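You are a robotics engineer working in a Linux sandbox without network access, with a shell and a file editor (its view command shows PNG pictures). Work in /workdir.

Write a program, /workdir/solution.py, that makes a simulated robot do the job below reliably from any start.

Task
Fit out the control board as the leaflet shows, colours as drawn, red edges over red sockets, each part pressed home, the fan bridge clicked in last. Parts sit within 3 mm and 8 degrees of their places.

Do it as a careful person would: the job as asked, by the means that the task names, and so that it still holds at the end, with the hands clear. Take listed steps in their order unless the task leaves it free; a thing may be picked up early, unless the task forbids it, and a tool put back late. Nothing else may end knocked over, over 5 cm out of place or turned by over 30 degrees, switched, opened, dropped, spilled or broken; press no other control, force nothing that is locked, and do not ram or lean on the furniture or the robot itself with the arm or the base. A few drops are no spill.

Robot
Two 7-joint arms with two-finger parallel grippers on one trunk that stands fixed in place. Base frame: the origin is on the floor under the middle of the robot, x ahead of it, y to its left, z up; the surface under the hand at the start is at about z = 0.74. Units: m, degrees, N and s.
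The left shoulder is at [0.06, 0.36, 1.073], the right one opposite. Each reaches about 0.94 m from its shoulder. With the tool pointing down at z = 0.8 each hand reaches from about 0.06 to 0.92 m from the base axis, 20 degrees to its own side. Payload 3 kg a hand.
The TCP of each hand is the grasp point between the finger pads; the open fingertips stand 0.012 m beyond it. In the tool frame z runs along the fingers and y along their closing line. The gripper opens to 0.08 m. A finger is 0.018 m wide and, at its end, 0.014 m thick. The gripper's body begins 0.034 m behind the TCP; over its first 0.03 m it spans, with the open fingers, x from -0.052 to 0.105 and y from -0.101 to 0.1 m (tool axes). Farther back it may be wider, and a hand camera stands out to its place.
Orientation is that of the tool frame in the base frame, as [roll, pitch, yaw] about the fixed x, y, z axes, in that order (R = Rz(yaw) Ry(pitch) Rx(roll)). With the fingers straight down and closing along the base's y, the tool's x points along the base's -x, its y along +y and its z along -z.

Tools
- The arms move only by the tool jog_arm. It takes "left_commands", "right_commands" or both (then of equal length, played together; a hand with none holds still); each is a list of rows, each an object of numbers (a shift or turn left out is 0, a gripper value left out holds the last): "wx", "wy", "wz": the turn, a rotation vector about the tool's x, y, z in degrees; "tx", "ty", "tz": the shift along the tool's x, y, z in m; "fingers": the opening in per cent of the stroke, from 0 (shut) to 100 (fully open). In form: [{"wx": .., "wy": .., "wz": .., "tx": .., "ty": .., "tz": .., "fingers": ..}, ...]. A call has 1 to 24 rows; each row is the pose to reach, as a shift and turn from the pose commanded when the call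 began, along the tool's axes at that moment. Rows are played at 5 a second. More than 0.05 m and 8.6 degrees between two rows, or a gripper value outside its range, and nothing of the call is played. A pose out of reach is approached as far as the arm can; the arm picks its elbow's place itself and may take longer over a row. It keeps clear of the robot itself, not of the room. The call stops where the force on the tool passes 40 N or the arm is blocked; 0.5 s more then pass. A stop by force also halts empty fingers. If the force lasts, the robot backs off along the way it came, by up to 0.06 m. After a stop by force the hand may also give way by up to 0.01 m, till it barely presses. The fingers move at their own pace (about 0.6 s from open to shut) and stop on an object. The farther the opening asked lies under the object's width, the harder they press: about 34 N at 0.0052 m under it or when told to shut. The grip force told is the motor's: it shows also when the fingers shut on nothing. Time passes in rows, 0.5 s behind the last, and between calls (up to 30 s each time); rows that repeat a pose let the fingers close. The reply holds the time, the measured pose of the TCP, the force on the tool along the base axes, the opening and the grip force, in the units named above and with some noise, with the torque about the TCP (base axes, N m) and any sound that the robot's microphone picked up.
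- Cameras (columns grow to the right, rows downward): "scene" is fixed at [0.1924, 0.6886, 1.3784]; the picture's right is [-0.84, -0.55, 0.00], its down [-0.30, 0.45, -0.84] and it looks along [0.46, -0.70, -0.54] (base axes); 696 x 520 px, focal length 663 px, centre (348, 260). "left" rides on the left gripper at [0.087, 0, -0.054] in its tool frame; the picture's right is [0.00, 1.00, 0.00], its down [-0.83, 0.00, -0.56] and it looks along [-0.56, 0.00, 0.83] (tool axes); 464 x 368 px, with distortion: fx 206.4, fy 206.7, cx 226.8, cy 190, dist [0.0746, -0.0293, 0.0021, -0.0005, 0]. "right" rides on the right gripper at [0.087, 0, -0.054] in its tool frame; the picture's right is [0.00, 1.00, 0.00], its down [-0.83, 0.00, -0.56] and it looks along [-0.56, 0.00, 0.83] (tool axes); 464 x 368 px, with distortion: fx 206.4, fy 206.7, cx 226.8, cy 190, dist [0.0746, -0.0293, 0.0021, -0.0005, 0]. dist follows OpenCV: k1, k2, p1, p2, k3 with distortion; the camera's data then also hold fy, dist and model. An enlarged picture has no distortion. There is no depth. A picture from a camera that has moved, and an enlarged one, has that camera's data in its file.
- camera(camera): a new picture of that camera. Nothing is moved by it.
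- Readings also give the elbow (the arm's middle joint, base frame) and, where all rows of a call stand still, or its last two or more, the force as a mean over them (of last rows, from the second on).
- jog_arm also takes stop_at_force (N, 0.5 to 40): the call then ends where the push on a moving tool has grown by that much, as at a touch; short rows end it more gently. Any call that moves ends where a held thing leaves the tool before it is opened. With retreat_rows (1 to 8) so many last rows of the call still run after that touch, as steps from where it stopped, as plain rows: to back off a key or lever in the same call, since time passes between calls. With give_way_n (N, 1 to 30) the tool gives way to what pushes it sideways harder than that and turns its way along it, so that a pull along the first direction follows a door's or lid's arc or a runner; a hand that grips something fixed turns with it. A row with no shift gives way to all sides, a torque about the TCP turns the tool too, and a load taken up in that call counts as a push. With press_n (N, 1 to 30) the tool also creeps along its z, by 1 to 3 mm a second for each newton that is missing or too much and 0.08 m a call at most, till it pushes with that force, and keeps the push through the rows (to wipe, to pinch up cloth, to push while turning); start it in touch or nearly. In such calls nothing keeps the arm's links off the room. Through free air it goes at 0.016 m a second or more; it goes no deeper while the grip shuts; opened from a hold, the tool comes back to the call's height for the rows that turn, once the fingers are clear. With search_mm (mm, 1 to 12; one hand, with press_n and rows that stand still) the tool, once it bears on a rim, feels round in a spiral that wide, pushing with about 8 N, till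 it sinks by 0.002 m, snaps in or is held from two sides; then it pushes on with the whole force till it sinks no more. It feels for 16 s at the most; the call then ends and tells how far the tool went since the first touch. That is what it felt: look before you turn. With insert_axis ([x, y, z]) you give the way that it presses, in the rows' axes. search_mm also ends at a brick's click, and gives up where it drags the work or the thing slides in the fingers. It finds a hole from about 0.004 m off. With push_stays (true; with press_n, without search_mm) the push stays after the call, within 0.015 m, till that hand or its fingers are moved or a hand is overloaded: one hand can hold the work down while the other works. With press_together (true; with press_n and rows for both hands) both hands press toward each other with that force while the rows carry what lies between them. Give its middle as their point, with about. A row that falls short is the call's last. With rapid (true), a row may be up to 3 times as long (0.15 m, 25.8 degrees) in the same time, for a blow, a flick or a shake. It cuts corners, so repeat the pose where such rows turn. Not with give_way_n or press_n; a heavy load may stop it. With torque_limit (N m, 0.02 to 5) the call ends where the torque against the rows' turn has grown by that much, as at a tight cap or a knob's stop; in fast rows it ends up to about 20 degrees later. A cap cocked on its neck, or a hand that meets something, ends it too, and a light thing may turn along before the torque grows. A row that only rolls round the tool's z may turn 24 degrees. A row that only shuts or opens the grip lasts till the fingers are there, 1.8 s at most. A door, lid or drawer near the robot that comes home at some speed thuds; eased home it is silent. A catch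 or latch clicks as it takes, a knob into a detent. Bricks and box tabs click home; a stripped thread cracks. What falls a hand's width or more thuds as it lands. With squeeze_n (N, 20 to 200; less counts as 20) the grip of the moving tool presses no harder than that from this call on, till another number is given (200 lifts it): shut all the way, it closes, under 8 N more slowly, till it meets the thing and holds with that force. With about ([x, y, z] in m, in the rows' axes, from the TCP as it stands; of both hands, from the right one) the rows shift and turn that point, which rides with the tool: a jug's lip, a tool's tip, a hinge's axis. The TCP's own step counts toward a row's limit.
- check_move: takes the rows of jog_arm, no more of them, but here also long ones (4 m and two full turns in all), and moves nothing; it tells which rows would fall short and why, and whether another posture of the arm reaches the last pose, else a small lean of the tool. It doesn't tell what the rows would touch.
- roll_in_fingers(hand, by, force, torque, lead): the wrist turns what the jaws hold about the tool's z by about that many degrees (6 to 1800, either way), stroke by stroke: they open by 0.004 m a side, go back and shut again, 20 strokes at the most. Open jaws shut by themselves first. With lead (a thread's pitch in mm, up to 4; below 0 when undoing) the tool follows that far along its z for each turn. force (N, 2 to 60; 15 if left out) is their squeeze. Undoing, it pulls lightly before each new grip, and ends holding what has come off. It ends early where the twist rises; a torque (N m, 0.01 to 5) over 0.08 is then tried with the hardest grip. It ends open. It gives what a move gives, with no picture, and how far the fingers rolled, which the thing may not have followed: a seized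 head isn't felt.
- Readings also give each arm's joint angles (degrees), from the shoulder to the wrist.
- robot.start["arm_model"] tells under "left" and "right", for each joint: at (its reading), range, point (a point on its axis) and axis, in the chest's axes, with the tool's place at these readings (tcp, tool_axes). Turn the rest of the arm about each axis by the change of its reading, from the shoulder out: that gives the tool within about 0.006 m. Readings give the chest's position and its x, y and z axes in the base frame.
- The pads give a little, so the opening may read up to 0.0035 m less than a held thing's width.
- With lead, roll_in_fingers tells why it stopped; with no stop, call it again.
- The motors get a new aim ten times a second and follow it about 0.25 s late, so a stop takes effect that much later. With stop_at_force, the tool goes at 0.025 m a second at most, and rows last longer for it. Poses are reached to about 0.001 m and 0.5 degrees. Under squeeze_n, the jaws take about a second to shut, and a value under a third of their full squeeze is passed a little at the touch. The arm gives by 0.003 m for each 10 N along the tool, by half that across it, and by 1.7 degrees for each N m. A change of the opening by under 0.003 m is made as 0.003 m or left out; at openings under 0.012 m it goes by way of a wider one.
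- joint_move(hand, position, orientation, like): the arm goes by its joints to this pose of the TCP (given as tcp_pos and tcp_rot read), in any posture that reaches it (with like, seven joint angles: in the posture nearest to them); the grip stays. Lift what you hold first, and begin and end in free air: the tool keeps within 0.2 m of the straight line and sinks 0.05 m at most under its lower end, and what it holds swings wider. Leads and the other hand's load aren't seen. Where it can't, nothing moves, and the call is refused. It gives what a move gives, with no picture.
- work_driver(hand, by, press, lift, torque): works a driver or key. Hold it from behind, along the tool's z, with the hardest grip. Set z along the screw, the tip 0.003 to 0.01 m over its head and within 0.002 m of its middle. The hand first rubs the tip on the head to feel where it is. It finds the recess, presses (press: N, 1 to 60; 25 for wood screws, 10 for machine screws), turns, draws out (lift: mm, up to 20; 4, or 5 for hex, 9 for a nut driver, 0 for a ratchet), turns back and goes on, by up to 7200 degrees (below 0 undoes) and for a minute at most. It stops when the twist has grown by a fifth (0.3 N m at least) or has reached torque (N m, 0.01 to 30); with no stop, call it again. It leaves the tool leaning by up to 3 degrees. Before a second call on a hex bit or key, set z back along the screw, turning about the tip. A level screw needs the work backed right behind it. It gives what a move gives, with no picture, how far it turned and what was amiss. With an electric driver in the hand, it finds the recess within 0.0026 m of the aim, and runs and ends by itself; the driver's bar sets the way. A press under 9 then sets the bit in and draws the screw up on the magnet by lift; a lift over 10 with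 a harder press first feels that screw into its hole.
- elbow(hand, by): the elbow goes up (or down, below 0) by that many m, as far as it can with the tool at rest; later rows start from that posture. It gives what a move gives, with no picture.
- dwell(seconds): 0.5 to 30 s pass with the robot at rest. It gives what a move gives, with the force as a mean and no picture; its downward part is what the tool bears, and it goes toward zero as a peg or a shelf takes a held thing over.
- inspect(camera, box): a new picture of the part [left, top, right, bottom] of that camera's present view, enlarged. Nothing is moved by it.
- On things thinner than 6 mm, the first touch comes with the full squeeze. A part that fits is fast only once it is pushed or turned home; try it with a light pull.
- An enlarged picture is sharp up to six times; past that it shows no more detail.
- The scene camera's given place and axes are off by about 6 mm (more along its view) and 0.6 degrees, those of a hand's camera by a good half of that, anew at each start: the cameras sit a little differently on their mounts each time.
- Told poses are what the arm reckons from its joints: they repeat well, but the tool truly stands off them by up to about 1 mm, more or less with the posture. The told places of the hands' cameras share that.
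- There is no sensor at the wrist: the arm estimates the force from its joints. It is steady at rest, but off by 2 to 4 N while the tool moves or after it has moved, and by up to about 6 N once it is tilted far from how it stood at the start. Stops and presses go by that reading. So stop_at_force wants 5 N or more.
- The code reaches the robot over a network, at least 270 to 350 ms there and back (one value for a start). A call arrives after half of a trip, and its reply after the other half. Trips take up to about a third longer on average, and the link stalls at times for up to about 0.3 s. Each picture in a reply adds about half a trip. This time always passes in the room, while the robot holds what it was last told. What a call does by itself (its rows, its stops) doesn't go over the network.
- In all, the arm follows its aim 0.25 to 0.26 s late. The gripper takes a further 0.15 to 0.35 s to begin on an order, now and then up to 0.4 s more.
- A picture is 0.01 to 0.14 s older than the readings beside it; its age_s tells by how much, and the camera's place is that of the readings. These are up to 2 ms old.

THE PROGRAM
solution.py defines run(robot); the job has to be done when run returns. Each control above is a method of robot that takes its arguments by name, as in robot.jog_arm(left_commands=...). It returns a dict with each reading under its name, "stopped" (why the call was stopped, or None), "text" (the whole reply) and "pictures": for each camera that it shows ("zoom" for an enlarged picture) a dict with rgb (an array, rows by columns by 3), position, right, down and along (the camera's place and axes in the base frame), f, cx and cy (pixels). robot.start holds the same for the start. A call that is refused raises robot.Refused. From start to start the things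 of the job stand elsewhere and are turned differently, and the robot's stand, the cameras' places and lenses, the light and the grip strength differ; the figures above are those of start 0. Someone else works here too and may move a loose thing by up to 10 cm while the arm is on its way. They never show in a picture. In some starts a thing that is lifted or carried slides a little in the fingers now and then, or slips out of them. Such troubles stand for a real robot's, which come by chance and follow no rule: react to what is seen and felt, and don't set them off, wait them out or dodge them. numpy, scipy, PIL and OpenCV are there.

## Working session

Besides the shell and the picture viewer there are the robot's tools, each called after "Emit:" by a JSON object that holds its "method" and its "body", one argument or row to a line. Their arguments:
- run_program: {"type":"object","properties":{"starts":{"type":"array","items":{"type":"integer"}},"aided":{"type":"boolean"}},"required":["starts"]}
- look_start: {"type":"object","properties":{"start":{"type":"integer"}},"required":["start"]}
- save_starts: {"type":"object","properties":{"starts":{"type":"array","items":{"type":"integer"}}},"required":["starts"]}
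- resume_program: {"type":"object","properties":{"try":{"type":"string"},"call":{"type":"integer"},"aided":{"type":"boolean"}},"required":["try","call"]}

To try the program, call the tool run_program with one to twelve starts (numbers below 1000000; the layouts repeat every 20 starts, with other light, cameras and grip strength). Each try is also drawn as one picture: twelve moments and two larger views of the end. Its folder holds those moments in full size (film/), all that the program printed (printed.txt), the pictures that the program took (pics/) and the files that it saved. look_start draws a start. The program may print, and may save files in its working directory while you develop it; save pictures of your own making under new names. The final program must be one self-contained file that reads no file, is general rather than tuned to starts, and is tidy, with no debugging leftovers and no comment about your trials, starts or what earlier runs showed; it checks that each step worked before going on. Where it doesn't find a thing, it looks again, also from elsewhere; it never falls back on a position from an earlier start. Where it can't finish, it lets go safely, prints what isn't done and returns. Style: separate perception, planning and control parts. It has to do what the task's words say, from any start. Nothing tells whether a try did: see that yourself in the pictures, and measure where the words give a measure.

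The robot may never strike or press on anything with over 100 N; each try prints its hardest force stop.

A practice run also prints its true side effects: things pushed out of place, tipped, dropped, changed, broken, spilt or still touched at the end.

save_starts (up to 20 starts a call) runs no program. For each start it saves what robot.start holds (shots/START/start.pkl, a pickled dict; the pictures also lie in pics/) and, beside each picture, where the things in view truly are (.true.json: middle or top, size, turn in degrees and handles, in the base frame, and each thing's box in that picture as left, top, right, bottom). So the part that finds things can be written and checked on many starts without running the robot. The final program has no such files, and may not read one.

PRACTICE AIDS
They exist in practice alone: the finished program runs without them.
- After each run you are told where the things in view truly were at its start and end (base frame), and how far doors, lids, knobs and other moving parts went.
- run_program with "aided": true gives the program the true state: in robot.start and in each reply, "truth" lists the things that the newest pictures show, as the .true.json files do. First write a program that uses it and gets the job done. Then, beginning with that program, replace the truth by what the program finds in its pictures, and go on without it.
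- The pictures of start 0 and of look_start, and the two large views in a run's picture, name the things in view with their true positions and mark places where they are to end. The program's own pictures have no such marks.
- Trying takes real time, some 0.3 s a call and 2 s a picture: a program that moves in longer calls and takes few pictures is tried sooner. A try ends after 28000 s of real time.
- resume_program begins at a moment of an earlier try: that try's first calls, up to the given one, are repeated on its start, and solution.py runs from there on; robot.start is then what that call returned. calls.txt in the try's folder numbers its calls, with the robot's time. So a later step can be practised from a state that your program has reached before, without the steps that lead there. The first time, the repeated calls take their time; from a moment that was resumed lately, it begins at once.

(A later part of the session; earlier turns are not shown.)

```bash
cd /workdir; cat src/44_plan.py
```

```text
# ======================================================================================
# Planning: picks, hand-overs and routes
# ======================================================================================

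HOVER = 0.07
ROCKING = 8
STRAIN_COST = 0.12
LEG = np.radians(90)
MEETING_PLACES = ((-0.19, 0.04, 0.07), (-0.19, 0, 0.07), (-0.19, 0.04, 0.09), (-0.18, 0, 0.09), (-0.18, 0, 0.11),
                  (-0.17, -0.04, 0.13), (-0.17, -0.07, 0.2), (-0.05, -0.1, 0.27))


@dataclass
class Stance:
    """A pose of a hand, with the postures there and at HOVER behind it."""
    hand: str
    tool: np.ndarray
    posture: np.ndarray
    hover: np.ndarray
    strain: float


@dataclass
class Meeting:
    """Where one hand shows a part and the other takes it from its top."""
    giver: Stance
    taker: Stance
    top: Grip
    merit: float


@dataclass
class Pick:
    """How to take a part, with the stance of the other hand where that has to hold the holder down."""
    stance: Stance
    grip: Grip
    merit: float
    helper: Stance = None


@dataclass
class Push:
    stance: Stance
    shift: np.ndarray
    merit: float


def upright_worth(limit, cost):
    """Rates tool poses in a part's frame by how straight they come down on its top."""
    return lambda tools: np.where(lean_of(tools) < limit, -cost * lean_of(tools) / 15, -np.inf)


def from_above(tools):
    """Rates tool poses by how straight they come down on the table."""
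    return np.where(lean_of(tools) < 58, -0.25 * (lean_of(tools) / 45) ** 2, -np.inf)


def rocked(frame, degrees):
    """A part's pose tipped about its pins."""
    return frame @ pose([0, 0, -5 * MM], turn("x", degrees)) @ pose([0, 0, 5 * MM])


def akin(posture, other):
    return np.abs(posture - other).max() < 0.25


def divided(postures, step, least):
    """The way on from the first of the postures, each leg cut into steps that turn no joint by more than this."""
    return [stop for a, b in zip(postures, postures[1:])
            for stop in np.linspace(a, b, int(np.abs(b - a).max() / step) + least + 1)[1:]]


class Planner:
    def __init__(self, arms, scene):
        self.arms, self.scene = arms, scene
        self.failed, self.stuck, self.put_downs = [], [], 0
        self.rests = {hand: self.stances(hand, [pose([0.36, SIDE[hand] * 0.4, 1.03], DOWN)], [])[0].posture
                      for hand in HANDS}
        self.resting = {hand: self.limbs(hand, self.rests[hand]) for hand in HANDS}

    def without(self, part):
        """A planner for the scene as it will be once a loose part has left its place."""
        planner = copy.copy(self)
        planner.scene = replace(self.scene, loose=[other for other in self.scene.loose if other is not part])
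        return planner

    def stances(self, hand, tools, things):
        """For each pose, the easiest stance whose links keep clear of the things, or None.

        A pose near one at which something has failed counts as a hard one.
        """
        arm, tools = self.arms[hand], np.array(tools)
        angles, strains = arm.postures(tools)
        gaps = clearance(things, arm.spheres(angles.reshape(-1, 7)), arm.RADII).reshape(strains.shape)
        strains = np.where(gaps > 5 * MM, strains + 2 * ramp(gaps, 0.03, 0), np.inf)
        for failed in self.failed:
            strains[np.abs((tools - failed)[:, :3] * [1, 1, 1, 10]).max((1, 2)) < 0.3] += 5
        rows, best = np.arange(len(tools)), strains.argmin(1)
        hovers, reached = arm.solve(backed(tools, HOVER), angles[rows, best], 14, 0.1)
        reached &= np.isfinite(strains[rows, best]) & (clearance(things, arm.spheres(hovers), arm.RADII) > 5 * MM)
        return [Stance(hand, tools[n], angles[n, best[n]], hovers[n], strains[n, best[n]]) if reached[n] else None
                for n in rows]

    def seats(self, kind, socket):
        frame = self.scene.socket(socket)
        return [frame, frame @ HALF_TURN] if kind.either_way else [frame]

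    def seating(self, hand, kind, grip, socket):
        """The easiest stance that sets a part held like this into its socket, or None."""
        if lean_of(grip.tool) > 34 or abs(grip.tool[2, 1]) > 0.2 or np.linalg.norm(grip.tool[:2, 3]) > 0.02:
            return None
        things = self.scene.obstacles()
        tools = np.array([seat @ grip.tool for seat in self.seats(kind, socket)])
        tools = tools[gripper_clearance(things, tools, grip.width + 3 * MM) > 0.3 * MM]
        found = [stance for stance in self.stances(hand, tools, things) if stance] if len(tools) else []
        return min(found, key=lambda stance: stance.strain, default=None)

    def tops(self, kind, socket):
        """The grips straight from above with which a part can be seated; poor ones only if it was put down in vain."""
        def rate(tools):
            off_centre = np.abs(((tools[:, :3, 3] - kind.shape.centre) * tools[:, :3, 0]).sum(1))
            return np.where(off_centre < 1.1 * MM, upright_worth(1, 0)(tools), -np.inf)
        found = clear_grips(square_grips(kind), rate, seen_from(self.scene.socket(socket), self.scene.obstacles()))
        return [grip for grip in found if grip.merit > found[0].merit - max(0.5, 0.7 * self.put_downs)]

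    def meeting(self, hand, grip, top):
        """The easiest place and orientation for passing a part to the other hand, or None."""
        giving, taking = grip.tool[:3, 2], top.tool[:3, 2]
        own = axes(giving + taking + 1e-3 * top.tool[:3, 0], giving - taking)
        across = axes(-UP, [0, -SIDE[hand], 0])
        turns = [turn("zx", (yaw, pitch)) @ across @ turn("z", roll) @ own.T for roll in range(0, 360, 30)
                 for yaw, pitch in ((0, 0), (25, 0), (-25, 0), (0, 20), (0, -20), (0, 35), (0, -35))]
        things, found = self.scene.obstacles(), []
        for x, y, height in MEETING_PLACES:
            place = apply(self.scene.board.frame, [x, y, height])
            frames = np.array([pose(place, rotation) for rotation in turns])
            for held, back in ((grip, 0), (grip, HOVER), (top, 0), (top, HOVER)):
                frames = frames[gripper_clearance(things, backed(frames @ held.tool, back), STROKE, 0.03) > 0.018]
            if len(frames):
                pairs = zip(self.stances(hand, frames @ grip.tool, things),
                            self.stances(OTHER[hand], frames @ top.tool, things))
                found += [Meeting(giver, taker, top, -STRAIN_COST * (giver.strain + taker.strain) - 3 * height)
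                          for giver, taker in pairs if giver and taker]
            if any(meeting.merit > -0.9 for meeting in found):
                break
        return max(found, key=lambda meeting: meeting.merit, default=None)

    def handover(self, hand, kind, grip, socket):
        """The best way to pass a part that is held like this on to the other hand, or None."""
        tops, found = self.tops(kind, socket), []
        if not tops:
            return None
        tools, widths = np.array([top.tool for top in tops]), np.array([top.width for top in tops])
        giver = gripper_at(grip.tool, grip.width)[:1] + gripper_at(grip.tool, grip.opening)
        gaps = np.minimum(finger_clearance(giver, tools, widths), gripper_clearance(giver, tools, opening_for(widths)))
        scores = np.array([top.merit for top in tops]) + comfort(gaps + 0.8 * MM)
        for n in unlike(tops, scores):
            if found and scores[n] < max(merit for merit, _ in found) + 0.4:
                break
            seating = self.seating(OTHER[hand], kind, tops[n], socket)
            meeting = seating and self.meeting(hand, grip, tops[n])
            if meeting:
                found.append((scores[n] + meeting.merit - STRAIN_COST * seating.strain, meeting))
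        return max(found, key=lambda pair: pair[0], default=(0, None))[1]

    def picks(self, part, grips):
        """The best of the grips that a hand can reach, the best first."""
        things, found = self.scene.obstacles(part), []
        grips = [grips[n] for n in unlike(grips)[:20]]
        for hand in HANDS if grips else ():
            stances = self.stances(hand, [part.frame @ grip.tool for grip in grips], things + self.resting[OTHER[hand]])
            found += [Pick(stance, grip, grip.merit - STRAIN_COST * stance.strain)
                      for stance, grip in zip(stances, grips) if stance]
        return sorted(found, key=lambda pick: -pick.merit)

    def direct_pick(self, part, socket):
        """The best pick after which the same hand can seat the part, or None."""
        things, found = self.scene.obstacles(part), []
        for seat in self.seats(part.kind, socket):
            grips = clear_grips(square_grips(part.kind),
                                lambda tools: from_above(part.frame @ tools) + upright_worth(31, 0.15)(tools),
                                seen_from(part.frame, things) + seen_from(seat, things))
            for pick in self.picks(part, grips)[:6]:
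                seating = self.without(part).seating(pick.stance.hand, part.kind, pick.grip, socket)
                if seating:
                    found.append(Pick(pick.stance, pick.grip, pick.merit - STRAIN_COST * seating.strain))
        return max(found, key=lambda pick: pick.merit, default=None)

    def passing_pick(self, part, socket):
        """The best pick after which the other hand can take the part over, or None."""
        around, later, grips = seen_from(part.frame, self.scene.obstacles(part)), self.without(part), []
        for top in later.tops(part.kind, socket):
            def rate(tools):
                apart = tools[:, :3, 2] @ top.tool[:3, 2] < 0.1
                return np.where(apart, top.merit - 1, -np.inf) + from_above(part.frame @ tools)
            taker = gripper_at(top.tool, top.width)[:1] + gripper_at(top.tool, top.opening)
            grips += clear_grips(square_grips(part.kind), rate, around + taker)
        for pick in self.picks(part, grips)[:5]:
            if later.handover(pick.stance.hand, part.kind, pick.grip, socket):
                return pick
        return None

    def any_pick(self, part):
        """The best pick that merely lifts the part, or None."""
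        around = seen_from(part.frame, self.scene.obstacles(part))
        grips = [grip for some in (square_grips(part.kind), rough_grips(part)) if some
                 for grip in clear_grips(some, lambda tools: from_above(part.frame @ tools), around)]
        return next(iter(self.picks(part, grips)), None)

    def stuck_in(self, part):
        """The holder that a part has been found to be stuck in, or None."""
        return self.scene.holder_of(part) if any(distance(part.middle, place) < 0.015 for place in self.stuck) else None

    def steadyings(self, part, holder):
        """Poses of the shut fingers just over a holder's plate or sockets, the best first.

        Each comes with the share of its push that keeps the holder from tipping when the part is pulled.
        """
        shape, pulled = holder.shape, apply(inverse(holder.frame), part.middle)
        spots = np.vstack([lattice((-72, 72), (-47, 47), 4, 12), shape.middle + shape.half * UP]) + 3 * MM * UP
        shares = np.min([(shape.high + side * spots) / np.maximum(shape.high + side * pulled, MM) for side in (-1, 1)], 0)
        shares = shares[:, :2].min(1)
        spots, shares, tools = apply(holder.frame, spots[shares > 0.35]), shares[shares > 0.35], []
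        for yaw, tilt in itertools.product(range(0, 360, 15), (0, 20, -20, -32, -42, -48)):
            rotation = turn("yz", (tilt, yaw)) @ DOWN
            tips = TIP_SKIN[0] @ rotation.T
            tools += [pose(spot, rotation) for spot in spots - tips[tips[:, 2] < tips[:, 2].min() + MM].mean(0)]
        tools, shares = np.array(tools), np.resize(shares, len(tools))
        clear = np.argsort(-shares)
        for back in (0, 0.015):
            clear = clear[gripper_clearance(self.scene.obstacles(), backed(tools[clear], back), 0) > 2 * MM]
        return tools[clear], shares[clear]

    def steadied_pick(self, part, holder):
        """The best pick for rocking a part out of its holder while the other hand holds that down, or None."""
        def rate(poses):
            return np.where(lean_of(part.frame @ poses) < 50, -np.abs(poses[:, 0, 1]), -np.inf)

        things, (tools, shares), found = self.scene.obstacles(), self.steadyings(part, holder), []
        frames = [rocked(part.frame, degrees) for degrees in (0, -ROCKING, ROCKING)] + [shifted(part.frame, 0.012 * UP)]
        grips = clear_grips(square_grips(part.kind), rate, seen_from(part.frame, self.scene.obstacles(part)))
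        grips = [grip for grip in grips if grip.merit > grips[0].merit - 0.3
                 and gripper_clearance(self.scene.obstacles(part), frames @ grip.tool, grip.width).min() > 0]
        for pick in self.picks(part, grips):
            stance, grip = pick.stance, pick.grip
            limbs = self.limbs(stance.hand, stance.posture, grip.width)
            swept = [thing for frame in frames for thing in gripper_at(frame @ grip.tool, grip.width)]
            clear = np.flatnonzero(pick.merit + 3 * shares > max([other.merit for other in found], default=-np.inf))
            for back, near in ((0, limbs), (0, swept), (0.02, limbs), (0.045, limbs), (HOVER, limbs)):
                clear = clear[gripper_clearance(near, backed(tools[clear], back), 0) > 3 * MM]
            helpers = self.stances(OTHER[stance.hand], tools[clear[:60]], things + limbs) if len(clear) else []
            found += [Pick(stance, grip, pick.merit + 3 * shares[n] - STRAIN_COST * helper.strain, helper)
                      for n, helper in zip(clear, helpers) if helper]
        return max(found, key=lambda pick: pick.merit, default=None)

    def pick(self, part, socket):
        """A pick that leads on to the socket if there is a good one, else one to move the part to a better place.

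        The more often a part has been moved, the less is expected of moving it again.
        """
        holder = self.stuck_in(part)
        found = holder and self.steadied_pick(part, holder)
        if found:
            return found
        for plan, worth in ((self.direct_pick, 0.3), (self.passing_pick, 0),
                            (lambda *_: self.any_pick(part), -1.3 - 0.5 * self.put_downs)):
            if found is None or found.merit < worth + 0.5:
                pick = plan(part, socket)
                if pick and (found is None or pick.merit + worth > found.merit):
                    found = Pick(pick.stance, pick.grip, pick.merit + worth)
        return found

    def room_at(self, spots, without=None):
        """What places are worth for picking from: the room round them, less a cost toward the table's front edge."""
        room = clearance(self.scene.things(without), spots[:, None], enough=0.06)
        room = np.minimum(room, clearance([self.scene.leaflet], spots[:, None], enough=0.15) / 2)
        forward = self.scene.board.frame[0, 3] - spots[:, 0]
        return room - 0.1 * np.maximum(forward, 0) - np.maximum(forward - 0.125, 0)

    def free_spots(self, near):
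        """Places well on the table with room all round, the best first."""
        spots = apply(self.scene.board.frame, lattice((-400, 400), (-120, 70), 10, 20))
        return spots[best_of_each(spots / 0.06, self.room_at(spots) - 0.03 * np.linalg.norm(spots - near, axis=1))]

    def slides(self, part):
        """Level shifts that take a part to more room and meet nothing on the way, the best first."""
        skin, lengths = apply(part.frame, part.shape.skin(4 * MM)) + 1.5 * MM * UP, np.arange(0, 0.2, 0.005)
        shifts = []
        for way in turn("z", np.arange(0, 360, 10)[:, None])[:, :, 0]:
            gaps = clearance(self.scene.things(part), skin + lengths[:, None, None] * way, enough=MM)
            shifts += [length * way for length in lengths[np.logical_and.accumulate(gaps > gaps[0] - 1.5 * MM)][3:]]
        shifts = np.reshape(shifts, (-1, 3))
        worth = self.room_at(part.middle + shifts, part) - 0.1 * np.linalg.norm(shifts, axis=1)
        return shifts[best_of_each(np.column_stack([4 * unit(shifts), shifts / 0.06]), worth)]

    def pusher(self, part, shift):
        """The stance from which the shut fingers can slide a part by this much, or None."""
        things, skin, way = self.scene.obstacles(part), apply(part.frame, part.shape.skin(2 * MM)), unit(shift)
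        low, high, tools, flaws = skin[:, 2].min(), skin[:, 2].max(), [], []
        for roll, tilt, lean in itertools.product(range(0, 360, 90), (0, -25, 25), (0, -20, 20)):
            rotation = axes(way, -UP) @ turn("yx", (tilt, lean)) @ turn("z", roll)
            tips = FINGER_SKIN[0] @ rotation.T
            lowest = tips[:, 2].min()
            for height, aside in itertools.product(np.array([2, 5, 9]) * MM, np.array([0, -5, 5]) * MM):
                if low + height < high - 2.5 * MM:
                    front = (tips[tips[:, 2] - lowest < high - low - height + 2 * MM] @ way).max()
                    place = part.middle + aside * np.cross(UP, way) + way * (((skin - part.middle) @ way).min() - 3 * MM - front)
                    tools.append(pose([*place[:2], low + height - lowest], rotation))
                    flaws.append(lean_of(tools[-1]) / 30 + 120 * height + 80 * abs(aside))
        tools, clear = np.reshape(tools, (-1, 4, 4)), np.argsort(flaws)
        path = [(backed(tools, back), things + [part]) for back in (0, 0.01, 0.025)]
        for poses, around in path + [(pose(way * gone) @ tools, things) for gone in np.arange(distance(shift, 0) + 4 * MM, 0, -0.01)]:
            clear = clear[gripper_clearance(around, poses[clear], 0) > 1.2 * MM]
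        found, clear = [], clear[:12]
        for hand in HANDS if len(clear) else ():
            starts, ends = (self.stances(hand, poses[clear], things + self.resting[OTHER[hand]]) for poses in (tools, pose(shift) @ tools))
            found += [(flaws[n] + 0.3 * (start.strain + end.strain), start) for n, start, end in zip(clear, starts, ends) if start and end]
        return min(found, key=lambda pair: pair[0], default=(0, None))[1]

    def push(self, part, socket):
        """The best way to slide a part to where it can be picked up, or None."""
        found = []
        for shift in () if self.stuck_in(part) else self.slides(part):
            stance = self.pusher(part, shift)
            if stance:
                pick = self.without(part).pick(part_at(part.kind, shifted(part.frame, shift)), socket)
                worth = (min(pick.merit, 0) if pick else -4) - 3 * distance(shift, 0) - STRAIN_COST * stance.strain
                found.append(Push(stance, shift + 3 * MM * unit(shift), worth - 1.7))
                if worth > -0.5 - 0.1 * len(found) or len(found) == 12:
                    break
        return max(found, key=lambda push: push.merit, default=None)

    def lay_downs(self, hand, load, near):
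        """Stances that lay a held part on a free spot, all unlike each other; those that leave it upright come first."""
        kind, grip = load.kind, load.grip
        things, spots = self.scene.obstacles(), self.free_spots(near)[:24]
        along, closing = grip.tool[:3, 2], grip.tool[:3, 1]
        downs = [(share, unit(way + share * (along - way))) for way in kind.shape.ways_down() for share in (0, 0.25, 0.6, 1)
                 if way @ along > -0.3]
        downs.sort(key=lambda pair: angle_between(pair[1], along) + 150 * pair[0] - 45 * (pair[1][2] < -0.99)
                   + 60 * abs(pair[1] @ closing))
        for _, down in downs:
            level = DOWN @ axes(closing, down).T
            rest = pose([*-(level @ kind.shape.centre)[:2], -(kind.shape.corners @ level.T)[:, 2].min()], level)
            frames = np.array([pose([*spot[:2], TABLE], turn("z", yaw)) @ rest for spot in spots for yaw in (0, 90, 180, 270)])
            gaps = np.minimum(gripper_clearance(things, frames @ grip.tool, grip.opening + 6 * MM),
                              clearance(self.scene.things(), apply(frames, kind.shape.skin(6 * MM)), 15 * MM))
            clear = np.flatnonzero(gaps > 0.8 * MM)
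            stances = self.stances(hand, frames[clear] @ grip.tool, things) if len(clear) else []
            worth = np.array([-stance.strain - 0.03 * n if stance else -np.inf for n, stance in zip(clear, stances)])
            aside = (frames[clear, 1, 3] - self.scene.board.frame[1, 3]) / 0.2
            yield from (stances[n] for n in best_of_each(np.column_stack([aside, clear % 4]), worth))

    def putting_down(self, hand, load, near, socket):
        """The stance that lays a held part where it is best picked up for its socket, or None."""
        found = []
        for stance in itertools.islice(self.lay_downs(hand, load, near), 14):
            pick = self.pick(part_at(load.kind, stance.tool @ inverse(load.grip.tool)), socket)
            found.append(((pick.merit if pick else -3) - STRAIN_COST * stance.strain, stance))
            if found[-1][0] > -0.2 - 0.03 * len(found):
                break
        return max(found, key=lambda pair: pair[0], default=(0, None))[1]

    def viewpoints(self, hand, point, ways):
        """Postures whose camera has a free sight of a point, with their yaws; ways are (yaw, tilt, distance)."""
        things = self.scene.obstacles()
        cameras = np.array([pose(point, turn("yz", (tilt, yaw)) @ DOWN @ MOUNT[:3, :3]) @ pose([0, 0, -away])
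                            for yaw, tilt, away in ways])
        tools = cameras @ inverse(MOUNT)
        sight = point + unit(cameras[:, None, :3, 3] - point) * np.arange(0.03, 0.15, 0.006)[:, None]
        free = (gripper_clearance(things, tools, STROKE, 0.03) > 0.02) & (clearance(things, sight) > 2 * MM)
        return [(stance.posture, way[0]) for stance, way, clear in zip(self.stances(hand, tools, things), ways, free)
                if stance and clear]

    def limbs(self, hand, posture, opening=STROKE):
        """An arm as things to keep clear of."""
        arm = self.arms[hand]
        links = [np.r_[middle, [0.85 * radius] * 3, 0, NONE] for middle, radius in zip(arm.spheres(posture)[0], arm.RADII)]
        return [Thing(Shape(links), np.eye(4))] + gripper_at(arm.forward(posture)[0][0], opening)

    def gaps(self, hand, postures, opening, load, things):
        """For each posture, how far the arm, its gripper and its load are from the things."""
        arm = self.arms[hand]
        tools = arm.forward(postures)[0]
        gaps = np.minimum(gripper_clearance(things, tools, opening, 0.03), clearance(things, arm.spheres(postures), arm.RADII))
        if load is None:
            return gaps
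        return np.minimum(gaps, clearance(things, apply(tools @ inverse(load.grip.tool), load.kind.shape.skin(8 * MM))))

    def level_ways(self, hand, start, goal, heights, nearest, pivots):
        """Lists of stops that take the tool along a straight line, raised to a height and kept between two values of x.

        The tool turns at the pivot: at the line's start (0), at its end (1) or all along it (None).
        """
        arm, seeds, lines = self.arms[hand], [], []
        ends, middle = arm.forward([start, goal])[0][:, :3, 3], self.scene.board.frame[0, 3] if self.scene.board else 0.6
        turns, steps = int(np.abs(goal - start).max() / (0.8 * LEG)) + 1, int(distance(*ends) / 0.18) + 1
        for height, farthest, pivot in itertools.product(heights, (1, 0, -0.05, -0.1), pivots):
            turned = gone = np.linspace(0, 1, max(turns, steps) + 1)
            if pivot is not None:
                n = np.arange(turns + steps + 1)
                turned, gone = np.clip([(n - pivot * steps) / turns, (n - (1 - pivot) * turns) / steps], 0, 1)
            seeds.append(start + np.outer(turned, goal - start))
            lines.append(np.clip(ends[0] + np.outer(gone, ends[1] - ends[0]),
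                                 [middle + nearest, -1, TABLE + height], [middle + farthest, 1, 2]))
        tools = arm.forward(np.concatenate(seeds))[0]
        tools[:, :3, 3] = np.concatenate(lines)
        solved = arm.solve(tools, np.concatenate(seeds), 20, 0.1)
        for line, postures, reached in zip(lines, *(np.split(some, np.cumsum(list(map(len, lines)))) for some in solved)):
            reached[[0, -1]] &= np.linalg.norm(line[[0, -1]] - ends, axis=1) > 0.01
            yield list(postures[reached])

    def hazard(self, hand, postures):
        """What a way puts at stake: a load that falls goes far from high up, and may be lost near the table's edge."""
        places = self.arms[hand].forward(postures)[0][:, :3, 3]
        places, lengths = (places[1:] + places[:-1]) / 2, 0.85 + np.abs(np.diff(postures, axis=0)).max(1)
        edge = ramp(self.scene.board.frame[0, 3] - places[:, 0], 0.04, 0.16)
        return lengths @ ((places[:, 2] - TABLE) ** 1.5 * (1 + 3 * edge + list(map(self.scene.on_board, places))))

    def ways(self, hand, start, goal, load):
        """Lists of stops between two postures, in the order in which they are worth trying."""
        if load:
            ways = self.level_ways(hand, start, goal, (0.05, 0.065, 0.08, 0.095, 0.11, 0.13, 0.15), -0.1, (None, 0, 1))
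            yield from sorted(ways, key=lambda stops: self.hazard(hand, [start] + stops + [goal]))
        else:
            yield []
        yield from self.level_ways(hand, start, goal, (0.2, 0.28, 0.36), -0.1 if load else -1, (None,))
        yield [self.rests[hand]]

    def route(self, hand, start, goal, opening, load, others, barred):
        """Postures that lead from start to goal well clear of everything and by none of the barred legs, or None."""
        arm, things = self.arms[hand], self.scene.obstacles() + others
        ends, places = self.gaps(hand, np.array([start, goal]), opening, load, things), arm.forward([start, goal])[0][:, :3, 3]

        def is_barred(a, b):
            return any(akin(b, end) and (akin(a, begin) or not akin(b, goal)) for begin, end in barred)

        def is_clear(path):
            allowed = ends - 3 * MM + 0.12 * np.linalg.norm(arm.forward(path)[0][:, None, :3, 3] - places, axis=2)
            return (self.gaps(hand, path, opening, load, things) >= np.minimum(allowed.min(1), 0.022)).all()

        for way in self.ways(hand, start, goal, load):
            stops = divided([start] + way + [goal], LEG, 1)
            path = np.array([start] + divided([start] + way + [goal], 0.07, 5))
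            if not any(map(is_barred, [start] + stops, stops)) and is_clear(path[3::7]) and is_clear(path):
                return stops
        return None
```

```bash
cd /workdir; cat src/12_things.py src/20_view.py; cat dev/lg.sh dev/stress2.py
```

```text
@dataclass(eq=False)
class Kind:
    """A kind of part. Its frame has z up and lies where the part meets the rim of its socket."""
    name: str
    shape: Shape
    colour: int
    holds: list
    either_way: bool


def module(row, width, colour, body, fine=None):
    """A small circuit board with a red edge on two rows of pins."""
    pins = [box(about(side * row / 2, 0.82), about((n - 3.5) * 2.54, 0.82), (-6.1, 0), GOLD)
            for side in (-1, 1) for n in range(8)]
    return Shape(body + [box((3.25 - width / 2, width / 2), 22.75, (2.3, 4), colour),
                         box((-0.3 - width / 2, 3.25 - width / 2), 23.1, (2.3, 4.05), RED),
                         box(about(-row / 2, 2.5), 18.85, (0, 2.3), RED),
                         box(about(row / 2, 2.5), 18.85, (0, 2.3), BLACK)] + pins, fine)


def driver(name, colour):
    sink = box(12.15, 12.75, (4, 17.45), colour)
    fins = [box(about(n * 2.73, 1.24), 12.75, (6.95, 17.45), colour) for n in range(-2, 3)]
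    fine = module(12.85, 18.45, PALE, fins + [box(12.15, 12.75, (4, 6.95), colour)])
    return Kind(name, module(12.85, 18.45, PALE, [sink], fine), colour, [sink, box(18.8, 23, (2.4, 4))], False)


def radio():
    can = box(16.1, 18.1, (4, 13.35), PALE, 0.8)
    return Kind("radio module", module(20, 25.6, BLUE, [can]), BLUE, [can, box(26, 23, (2.4, 4))], False)


def relay():
    body = box(21.95, 15.95, (0, 23.9), ORANGE, 1)
    blades = [box(about(x, 0.75), about(y, 4.2), (-7.9, 0), GOLD) for x in (-6, 6) for y in (-3.25, 3.25)]
    return Kind("relay", Shape([body] + blades), ORANGE, [body], True)


def plug():
    body, nose = box(15.6, (-10.5, 3.8), (0, 14), GREEN, 0.7), box(14, 6.6, (-7, 0.7), GREEN)
    tip = box(14, 6.6, (-8, -3), GREEN, 1)
    windows = [box(about(x, 3.4), (-10.7, -9.8), (3.1, 6.5), BLACK) for x in (-5.1, 0, 5.1)]
    screws = [box(about(x, 3), about(-5, 3), (13.5, 14.3)) for x in (-5.1, 0, 5.1)]
    return Kind("terminal plug", Shape([body, nose, tip] + windows + screws), GREEN, [body, nose], False)


def fuse(name, colour):
    body, cap = box(17.9, 3.95, (0, 10.2), colour, 0.3), box(19.2, 5.25, (10.2, 12.55), colour, 0.5)
    blades = [box(about(x, 5.2), 0.7, (-6.5, 0)) for x in (-4.7, 4.7)]
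    return Kind(name, Shape([body, cap] + blades), colour, [box(19.2, 5.25, (0, 12.55))], True)


def stick():
    body = box(17, 8, (0, 30.15), PURPLE, 1.5)
    return Kind("firmware stick", Shape([body, box(12, 4.5, (-10.5, 0), PALE)]), PURPLE, [body], True)


def bridge():
    boxes = []
    for side in (-1, 1):
        boxes += [box((side * 47, side * 83.8), 41.9, (25.9, 29.5), ORANGE, 0.5),
                  box(94, (side * 18.2, side * 20.95), (25.9, 29.5), ORANGE, 0.5),
                  box(about(side * 25, 40.1), 40.1, (29.5, 40), BLACK, 0.8),
                  box(about(side * 80, 8.1), 20, (-6, 25.9), ORANGE, 0.3)]
    ends = [box((side * 48, side * 74), 41.9, (25.9, 29.5)) for side in (-1, 1)]
    return Kind("fan bridge", Shape(boxes), ORANGE, [box(90, 41.9, (25.9, 40))] + ends, True)


BLUE_DRIVER, GOLD_DRIVER = driver("blue stepper driver", BLUE), driver("gold stepper driver", GOLD)
RED_FUSE, YELLOW_FUSE = fuse("red fuse", RED), fuse("yellow fuse", GOLD)
RADIO, RELAY, PLUG, STICK, BRIDGE = radio(), relay(), plug(), stick(), bridge()
STEPS = [BLUE_DRIVER] * 3 + [GOLD_DRIVER, RADIO, RELAY, PLUG, PLUG, YELLOW_FUSE, RED_FUSE, STICK, BRIDGE]

PCB_TOP = 18.0
SOCKET_HEIGHT = {"driver": 7.4, "radio": 7.4, "relay": 8.8, "plug": 8.8, "fuse": 9.0, "stick": 12.8, "bridge": 7.7}
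BOARD_SOCKETS = ([("driver", x, 40) for x in (-48, -16, 16, 48)] + [("radio", 40, -4), ("relay", -62, -2)]
                 + [("plug", x, -49) for x in (-76, -38)] + [("fuse", x, -49) for x in (4, 42)]
                 + [("stick", 81, -30), ("bridge", 0, 40)])
HOLDER_SOCKETS = {
    "left": [("driver", -52, 28), ("plug", 0, 28), ("driver", 52, 28),
             ("driver", -52, -28), ("plug", 0, -28), ("relay", 52, -28)],
    "right": [("radio", -52, 28), ("fuse", 0, 28), ("fuse", -52, -28), ("driver", 0, -28), ("stick", 52, -28)]}


def socket_boxes(name, x, y, floor, colour=NONE):
    pieces = {"driver": [(-6.38, 5.65, 23.4, RED), (6.38, 5.65, 23.4, BLACK)],
              "radio": [(-10, 5.65, 23.4, RED), (10, 5.65, 23.4, BLACK)],
              "relay": [(-6, 5.6, 15.35, BLACK), (6, 5.6, 15.35, BLACK)],
              "bridge": [(-80, 14.6, 26.55, BLACK), (80, 14.6, 26.55, BLACK)],
              "plug": [(0, 18.2, 11, NONE)], "fuse": [(0, 19.1, 5.7, colour)], "stick": [(0, 16.6, 9.1, NONE)]}
    return [box(about(x + offset, width), about(y, length), (floor, floor + SOCKET_HEIGHT[name]), paint)
            for offset, width, length, paint in pieces[name]]


def board_shape(fuse_colours=(NONE, NONE)):
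    boxes = [box(229.5, 159.5, (0, 7.3), BLUE, 1.5), box(190, 130, (7.3, PCB_TOP - 1.6)),
             box(199.8, 139.8, (PCB_TOP - 1.6, PCB_TOP), GREEN)]
    paints = iter(fuse_colours)
    for name, x, y in BOARD_SOCKETS:
        boxes += socket_boxes(name, x, y, PCB_TOP, next(paints) if name == "fuse" else NONE)
        if name == "plug":
            boxes.append(box(about(x, 18.2), about(y + 6.5, 1.8), (PCB_TOP, PCB_TOP + 13.8)))
    return Shape(boxes)


def holder_shape(side):
    return Shape([box(160, 110, (0, 4))] + [b for s in HOLDER_SOCKETS[side] for b in socket_boxes(*s, 4)])


CAPACITORS = Shape([box(about(x, 7), about(19, 7), (PCB_TOP, PCB_TOP + 9)) for x in (-64, -32, 0, 32, 64)])
TABLE_TOP = Shape([box(3000, 3000, (-200, 0))])
WALLS = Shape([box(3000, (-900, -590), (0, 1500)), box((420, 900), 3000, (0, 1500))])
LEAFLET = Shape([box(424, (-2, 305), (-8, 1))])
LEAFLET_LEAN = pose(rotation=turn("x", 60))
LEAFLET_PRINT = ["..++......................+........",
                 ".+#####++.+++++...........+++++....",
                 ".+######+.+++++++++..+....++++++++.",
                 ".+######..++++++++++++++..++++++++.",
                 "...+++#+.+++++++++++++++++++++++++.",
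                 ".............+++.+++++++++++++++++.",
                 "........++......+++...+++++......+.",
                 ".......+++......++....+++++......+.",
                 "............+++++++++++++++++......",
                 "...+++.....+++++++++++++++++++++...",
                 "...++++++..+++++++++++++++++++++...",
                 "...++++++.++++++++++++++++++++++...",
                 "..+++++++.++++++++++++++++++++++...",
                 "..+++++++...++++++..++++++.++++....",
                 ".+......+....+++...................",
                 "............#####++.....########...",
                 "...+#++....+#######+....#+####+#...",
                 "..++++++...#########....########...",
                 "..++++++...########+....########...",
                 ".+++++++...++######+....########...",
                 "....++++........+++.....########..."]

MOUNT = pose([0.087, 0, -0.0536], axes([-0.8275, 0, -0.5615], [-0.5615, 0, 0.8275]))
STROKE, FINGERTIP = 0.08, 0.0122
PALM = Shape([box(42, 202, (-60, -34)), box(62, 206, (-100, -60)), box((-52, -20), 42, (-72, -42)),
              box((78, 108), 30, (-80, -47)), box((30, 80), 16, (-96, -62))])


def fingers(opening):
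    near = opening / MM / 2
    return Shape([box(width, (side * (near + inner), side * (near + outer)), reach) for side in (-1, 1)
                  for width, inner, outer, reach in ((17.6, 0, 14, (-6, 12.2)), (19, 7, 19, (-14, -6)),
                                                     (21, 11, 26, (-34, -14)))])


def pads(opening):
    """The black finger pads, as far as they show the hand's camera clean edges."""
    near = opening / MM / 2
    return Shape([box(width, (side * (near + inner), side * (near + outer)), reach, colour) for side in (-1, 1)
                  for width, inner, outer, reach, colour in ((17.4, 2, 9.46, (-5.2, 10.05), BLACK),
                                                             (17.6, -0.5, 2, (-5.4, 11), NONE),
                                                             (19, 7.6, 22, (-30, -4.8), NONE))])

# ======================================================================================
# Perception: pictures and colours
# ======================================================================================

def ramp(value, zero, one):
    return np.clip((value - zero) / (one - zero), 0, 1)


def colour_maps(rgb):
    """For each pixel, how well it agrees with each of the named colours (0 to 1)."""
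    hsv = cv2.cvtColor(rgb, cv2.COLOR_RGB2HSV)
    hue, saturation, value = hsv[..., 0], hsv[..., 1], hsv[..., 2]
    vivid = ramp(saturation, 0.28, 0.48) * ramp(saturation * value, 0.02, 0.06)
    warm = ramp(saturation, 0.36, 0.56) * ramp(saturation * value, 0.03, 0.08)

    def band(middle, width, fade):
        return ramp(np.abs((hue - middle + 180) % 360 - 180), width + fade, width)

    maps = np.zeros(rgb.shape[:2] + (len(COLOURS),), np.float32)
    maps[..., BLUE] = vivid * band(222, 20, 14)
    maps[..., GREEN] = vivid * band(132, 35, 20)
    maps[..., RED] = vivid * band(355, 14, 8)
    maps[..., ORANGE] = warm * band(22, 9, 8)
    maps[..., GOLD] = warm * band(46, 14, 8)
    maps[..., PURPLE] = vivid * band(275, 22, 14)
    coloured = maps.max(2)
    maps[..., BLACK] = (1 - coloured) * ramp(value, 0.48, 0.28)
    maps[..., PALE] = (1 - coloured) * ramp(value, 0.10, 0.24)
    maps[..., NONE] = 1 - coloured
    return maps


class View:
    """A picture without distortion, with the pose of its camera."""

    def __init__(self, picture, correction=None, balance=(1, 1, 1)):
        rgb = np.asarray(picture["rgb"])
        self.open = np.ones(rgb.shape[:2], np.float32)
        self.f, self.centre = picture["f"], np.array([picture["cx"], picture["cy"]]) - 0.5
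        if picture.get("dist") is not None:
            lens = np.array([[self.f, 0, self.centre[0]], [0, picture["fy"], self.centre[1]], [0, 0, 1]])
            plain = lens.copy()
            plain[1, 1] = self.f
            rgb, inside = (cv2.undistort(image, lens, np.asarray(picture["dist"], float), None, plain)
                           for image in (rgb, self.open))
            self.open = cv2.erode(np.float32(inside > 0.99), np.ones((3, 3)))
        self.rgb = rgb.astype(np.float32) / 255 * np.float32(balance)
        self.size = np.array(rgb.shape[1::-1])
        self.told = pose(picture["position"], axes(picture["down"], picture["along"]))
        self.camera = self.told if correction is None else self.told @ correction
        self.colours = colour_maps(cv2.GaussianBlur(self.rgb, (0, 0), 0.8))
        self.expected = np.zeros_like(self.colours)
        self.hidden_by = []
        self._blurred = {}

    def blurred(self, sigma):
        if sigma not in self._blurred:
            self._blurred[sigma] = cv2.GaussianBlur(np.sqrt(self.rgb), (0, 0), sigma)
        return self._blurred[sigma]

    def pixels(self, points, frame=None):
        """Where points lie in the picture; they are given in the base frame or in that of a thing."""
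        local = apply(inverse(self.camera) @ (np.eye(4) if frame is None else frame), points)
        return local[..., :2] / np.maximum(local[..., 2:], 1e-4) * self.f + self.centre

    def rays(self, pixels):
        flat = (np.asarray(pixels, float) - self.centre) / self.f
        return np.concatenate([flat, np.ones_like(flat[..., :1])], -1) @ self.camera[:3, :3].T

    def on_level(self, pixels, height):
        rays = self.rays(pixels)
        return self.camera[:3, 3] + rays * (height - self.camera[2, 3]) / np.minimum(rays[..., 2:], -1e-3)

    def inside(self, pixels, margin=0):
        return ((pixels >= margin) & (pixels <= self.size - 1 - margin)).all(-1)

    def cast(self, shape, frame, pixels):
        back = inverse(frame)
        return shape.cast(apply(back, self.camera[:3, 3]), self.rays(pixels) @ back[:3, :3].T)

    def silhouette(self, shape, frame, grow=0.0):
        """For each pixel, the number of the last box of the shape that covers it, or -1."""
        numbers = np.full(self.open.shape, -1, np.int32)
        signs = np.array(list(itertools.product((-1, -0.5, 0, 0.5, 1), repeat=3)))
        to_camera = inverse(self.camera) @ frame
        for number, (middle, half) in enumerate(zip(shape.middle, shape.half)):
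            points = middle + signs * (half + grow)
            points = points[apply(to_camera, points)[:, 2] > 0.015]
            if len(points) > 2:
                cv2.fillConvexPoly(numbers, cv2.convexHull(np.rint(self.pixels(points, frame)).astype(np.int32)), number)
        return numbers

    def expect(self, shape, frame, grow, colours=ANY_COLOUR, painted=False):
        """Notes a known thing, so that its colours are not taken for those of another.

        These colours may show all over it; if it is painted, also the colour of each box on that box.
        """
        numbers = self.silhouette(shape, frame)
        size = 2 * int(grow * self.f / distance(apply(frame, shape.centre), self.camera[:3, 3]) + 1.5) + 1
        areas = [(shape.colour[numbers] == colour, [colour] if colour else ANY_COLOUR) for colour in set(shape.colour) if painted]
        for area, layers in areas + [(True, colours)]:
            rows, columns = np.nonzero(cv2.dilate(np.uint8(area & (numbers >= 0)), np.ones((size, size), np.uint8)))
            self.expected[rows[:, None], columns[:, None], layers] = 1
        self.hidden_by.append((shape, frame))

    def block(self, shape, frame):
        """Notes a piece of the robot that hides what is behind it."""
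        self.open[self.silhouette(shape, frame, 0.5 * MM) >= 0] = 0
        self.hidden_by.append((shape, frame))

    def cover(self, pixels):
        """Depth of the nearest thing that is known to stand in the view."""
        depth = np.full(len(pixels), np.inf)
        rays = unit(self.rays(pixels))
        for shape, frame in self.hidden_by:
            near = np.linalg.norm(np.cross(rays, apply(frame, shape.centre) - self.camera[:3, 3]), axis=1) < shape.radius
            if near.any():
                depth[near] = np.minimum(depth[near], self.cast(shape, frame, pixels[near])[0])
        return depth


def sample(image, pixels):
    """Values of an image at a two-dimensional array of places."""
    places = np.ascontiguousarray(pixels, np.float32)
    if image.ndim == 2 or image.shape[2] <= 4:
        return cv2.remap(image, places, None, cv2.INTER_LINEAR, borderMode=cv2.BORDER_REPLICATE)
    at = np.clip(np.rint(places).astype(int), 0, np.array(image.shape[1::-1]) - 1)
    return image[at[..., 1], at[..., 0]]


# ======================================================================================
# Perception: fitting shapes to edges
# ======================================================================================

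@dataclass
class Matches:
    """Points on a shape's edges, and where each was found; faint ones have one colour on both sides."""
    points: np.ndarray
    normals: np.ndarray
    found: np.ndarray
    weights: np.ndarray
    clearness: np.ndarray
    faint: np.ndarray

    def errors(self, view, frame):
        return ((view.pixels(self.points, frame) - self.found) * self.normals).sum(1)


def outline(view, shape, frame, spacing, thinnest, creases=False):
    """Visible points on the shape's edges, their normals in the picture, and the colours on both sides."""
    start, end, face_a, face_b, number = shape.edges()
    eye = apply(inverse(frame), view.camera[:3, 3])
    scale = view.f / distance(eye, shape.centre)
    facing = sum(((eye - start) * face).sum(1) > 0 for face in (face_a, face_b))
    wanted = (facing == 1) | (facing == 2) & creases
    wanted &= ((np.sort(shape.half, 1)[:, 1] * 2 * scale >= thinnest) & (shape.colour != NONE))[number]
    chosen = np.flatnonzero(wanted)
    a, b = view.pixels(start[chosen], frame), view.pixels(end[chosen], frame)
    counts = np.minimum(np.linalg.norm(b - a, axis=1) / spacing + 0.6, 60).astype(int)
    which = np.repeat(np.arange(len(chosen)), counts)
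    share = (np.arange(len(which)) - np.repeat(np.cumsum(counts) - counts, counts) + 0.5) / counts[which]
    edge = chosen[which]
    points = start[edge] + (end[edge] - start[edge]) * share[:, None]
    pixels = view.pixels(points, frame)
    normals = unit((b - a)[which] @ np.array([[0, 1], [-1, 0]]))
    outward = view.pixels(points + (face_a[edge] + face_b[edge]) * 1e-4, frame) - pixels
    normals *= np.where((outward * normals).sum(1) < 0, -1, 1)[:, None]
    depth = apply(inverse(view.camera) @ frame, points)[:, 2]
    keep = np.flatnonzero(view.inside(pixels, 3) & (depth > 0.01))
    if len(keep) == 0:
        return points[keep], pixels[keep], normals[keep], keep, keep
    pixels, normals, depth, edge = pixels[keep], normals[keep], depth[keep], edge[keep]
    sides = np.concatenate([pixels - 0.7 * normals, pixels + 1.2 * normals])
    (near_in, near_out), (box_in, box_out) = (r.reshape(2, -1) for r in view.cast(shape, frame, sides))
    inner = shape.colour[number[edge]]
    outer = np.where(np.isfinite(near_out), shape.colour[box_out], -1)
    shaded = np.where(facing[edge] == 2, box_out == box_in, creases & (near_out > depth + 0.8 * MM))
    good = (box_in == number[edge]) & np.isfinite(near_in) & (near_out > depth - 3 / scale)
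    good &= np.where(inner == outer, shaded, outer != NONE) & (view.cover(pixels) > depth - 2 * MM)
    return points[keep][good], pixels[good], normals[good], inner[good], outer[good]


def match_edges(view, shape, frame, reach):
    """Looks across the outline, up to reach pixels each way, for an edge between the right colours."""
    step, fine = max(1.0, reach / 8), reach <= 4
    points, pixels, normals, inner, outer = outline(view, shape.fine if fine else shape, frame, 5 + step, reach * 0.8, fine)
    if len(points) == 0:
        return Matches(points, normals, pixels, np.zeros(0), np.zeros(0), inner == outer)
    count = int(np.ceil(reach / step))
    offsets = np.arange(-count - 3, count + 4) * step
    lines = pixels[:, None] + offsets[None, :, None] * normals[:, None]
    profile = sample(view.blurred(round(0.7 * step, 1)), lines)
    slope = np.linalg.norm(profile[:, 2:] - profile[:, :-2], axis=2)
    colours = sample(view.colours, lines)
    row = np.arange(len(points))
    own = colours[row, :, inner]
    beyond = np.where(outer[:, None] >= 0, 0.3 + 0.7 * colours[row, :, outer], 1.0)
    beyond = beyond * (1 - np.where((inner >= PALE) | (inner == outer), 0, 0.7)[:, None] * own)
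    fits = ((0.15 if fine else 0.05) + (own[:, :-6] + own[:, 1:-5]) / 2) * (beyond[:, 5:-1] + beyond[:, 6:]) / 2
    before, here, after = slope[:, 1:-3], slope[:, 2:-2], slope[:, 3:-1]
    quality = fits * here / (here + 0.08) * ((here >= before) & (here >= after))
    best = (quality * np.exp(-0.5 * (offsets[3:-3] / reach) ** 2)).argmax(1)
    low, top, high = before[row, best], here[row, best], after[row, best]
    between = np.clip((high - low) / (2 * (2 * top - low - high) + 1e-6), -0.5, 0.5)
    found = pixels + (offsets[3:-3][best] + between * step)[:, None] * normals
    weights = quality[row, best] * view.inside(found, 2)
    clearness = ramp(top, 0.012, 0.04) * (0.6 + 0.4 * ramp(fits[row, best], 0.15, 0.4)) * (weights > 0)
    return Matches(points, normals, found, weights, clearness, inner == outer)


def descend(errors, count, weights, soft, prior, rounds=3):
    """Robust Gauss-Newton steps on count small numbers; prior gives further residuals."""
    x = np.zeros(count)
    probes = np.eye(count) * 1e-5
    now, held = errors(x), prior(x)
    jacobian = np.column_stack([(errors(p) - now) / 1e-5 for p in probes])
    prior_jacobian = np.column_stack([(prior(p) - held) / 1e-5 for p in probes])
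    for _ in range(rounds):
        w = weights / (1 + ((now + jacobian @ x) / soft) ** 2) ** 2 / soft ** 2
        normal = jacobian.T @ (jacobian * w[:, None]) + prior_jacobian.T @ prior_jacobian
        x = -np.linalg.solve(normal, jacobian.T @ (w * now) + prior_jacobian.T @ held)
    return x

#!/bin/bash
# lg.sh RUN from to : compact log
awk -v a=${2:-0} -v b=${3:-1e9} '($1+0>=a && $1+0<=b) || $1+0==0' /workdir/runs/$1/log.txt | sed -E "s/\"(left|right) joints allow[^\"]*\",? ?//; s/it sank and bears again.*one/sank/; s/blue stepper driver/blue/; s/gold stepper driver/gold/; s/tool went since the first touch/went/" | grep -v "} \[\] " | grep -v "shut " | cut -c1-${4:-200}
_done=set(); _seat0=Fitter.seat
def _seat(self,stance,socket):
    hand=stance.hand; b=self.body
    if socket not in _done and b.loads[hand].kind is RED_FUSE:
        _done.add(socket)
        rng=np.random.default_rng(int(b.reading['time']*1000))
        tool=b.tool(hand).copy(); tool[:3,3]=apply(self.scene.board.frame,[rng.uniform(0.12,0.16),rng.uniform(-0.06,0.06),0.075])
        s=self.planner.stances(hand,[tool],self.scene.obstacles())[0]
        if s:
            self.go_alone(hand,s.posture)
            log('DROP',b.loads[hand].kind.name)
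            b.set_fingers(hand,b.loads[hand].grip.width+0.012); b.set_fingers(hand,0); self.check_load(hand)
    r=_seat0(self,stance,socket)
    if socket==10: b.popped=True; log('POPTEST')
    return r
Fitter.seat=_seat
```

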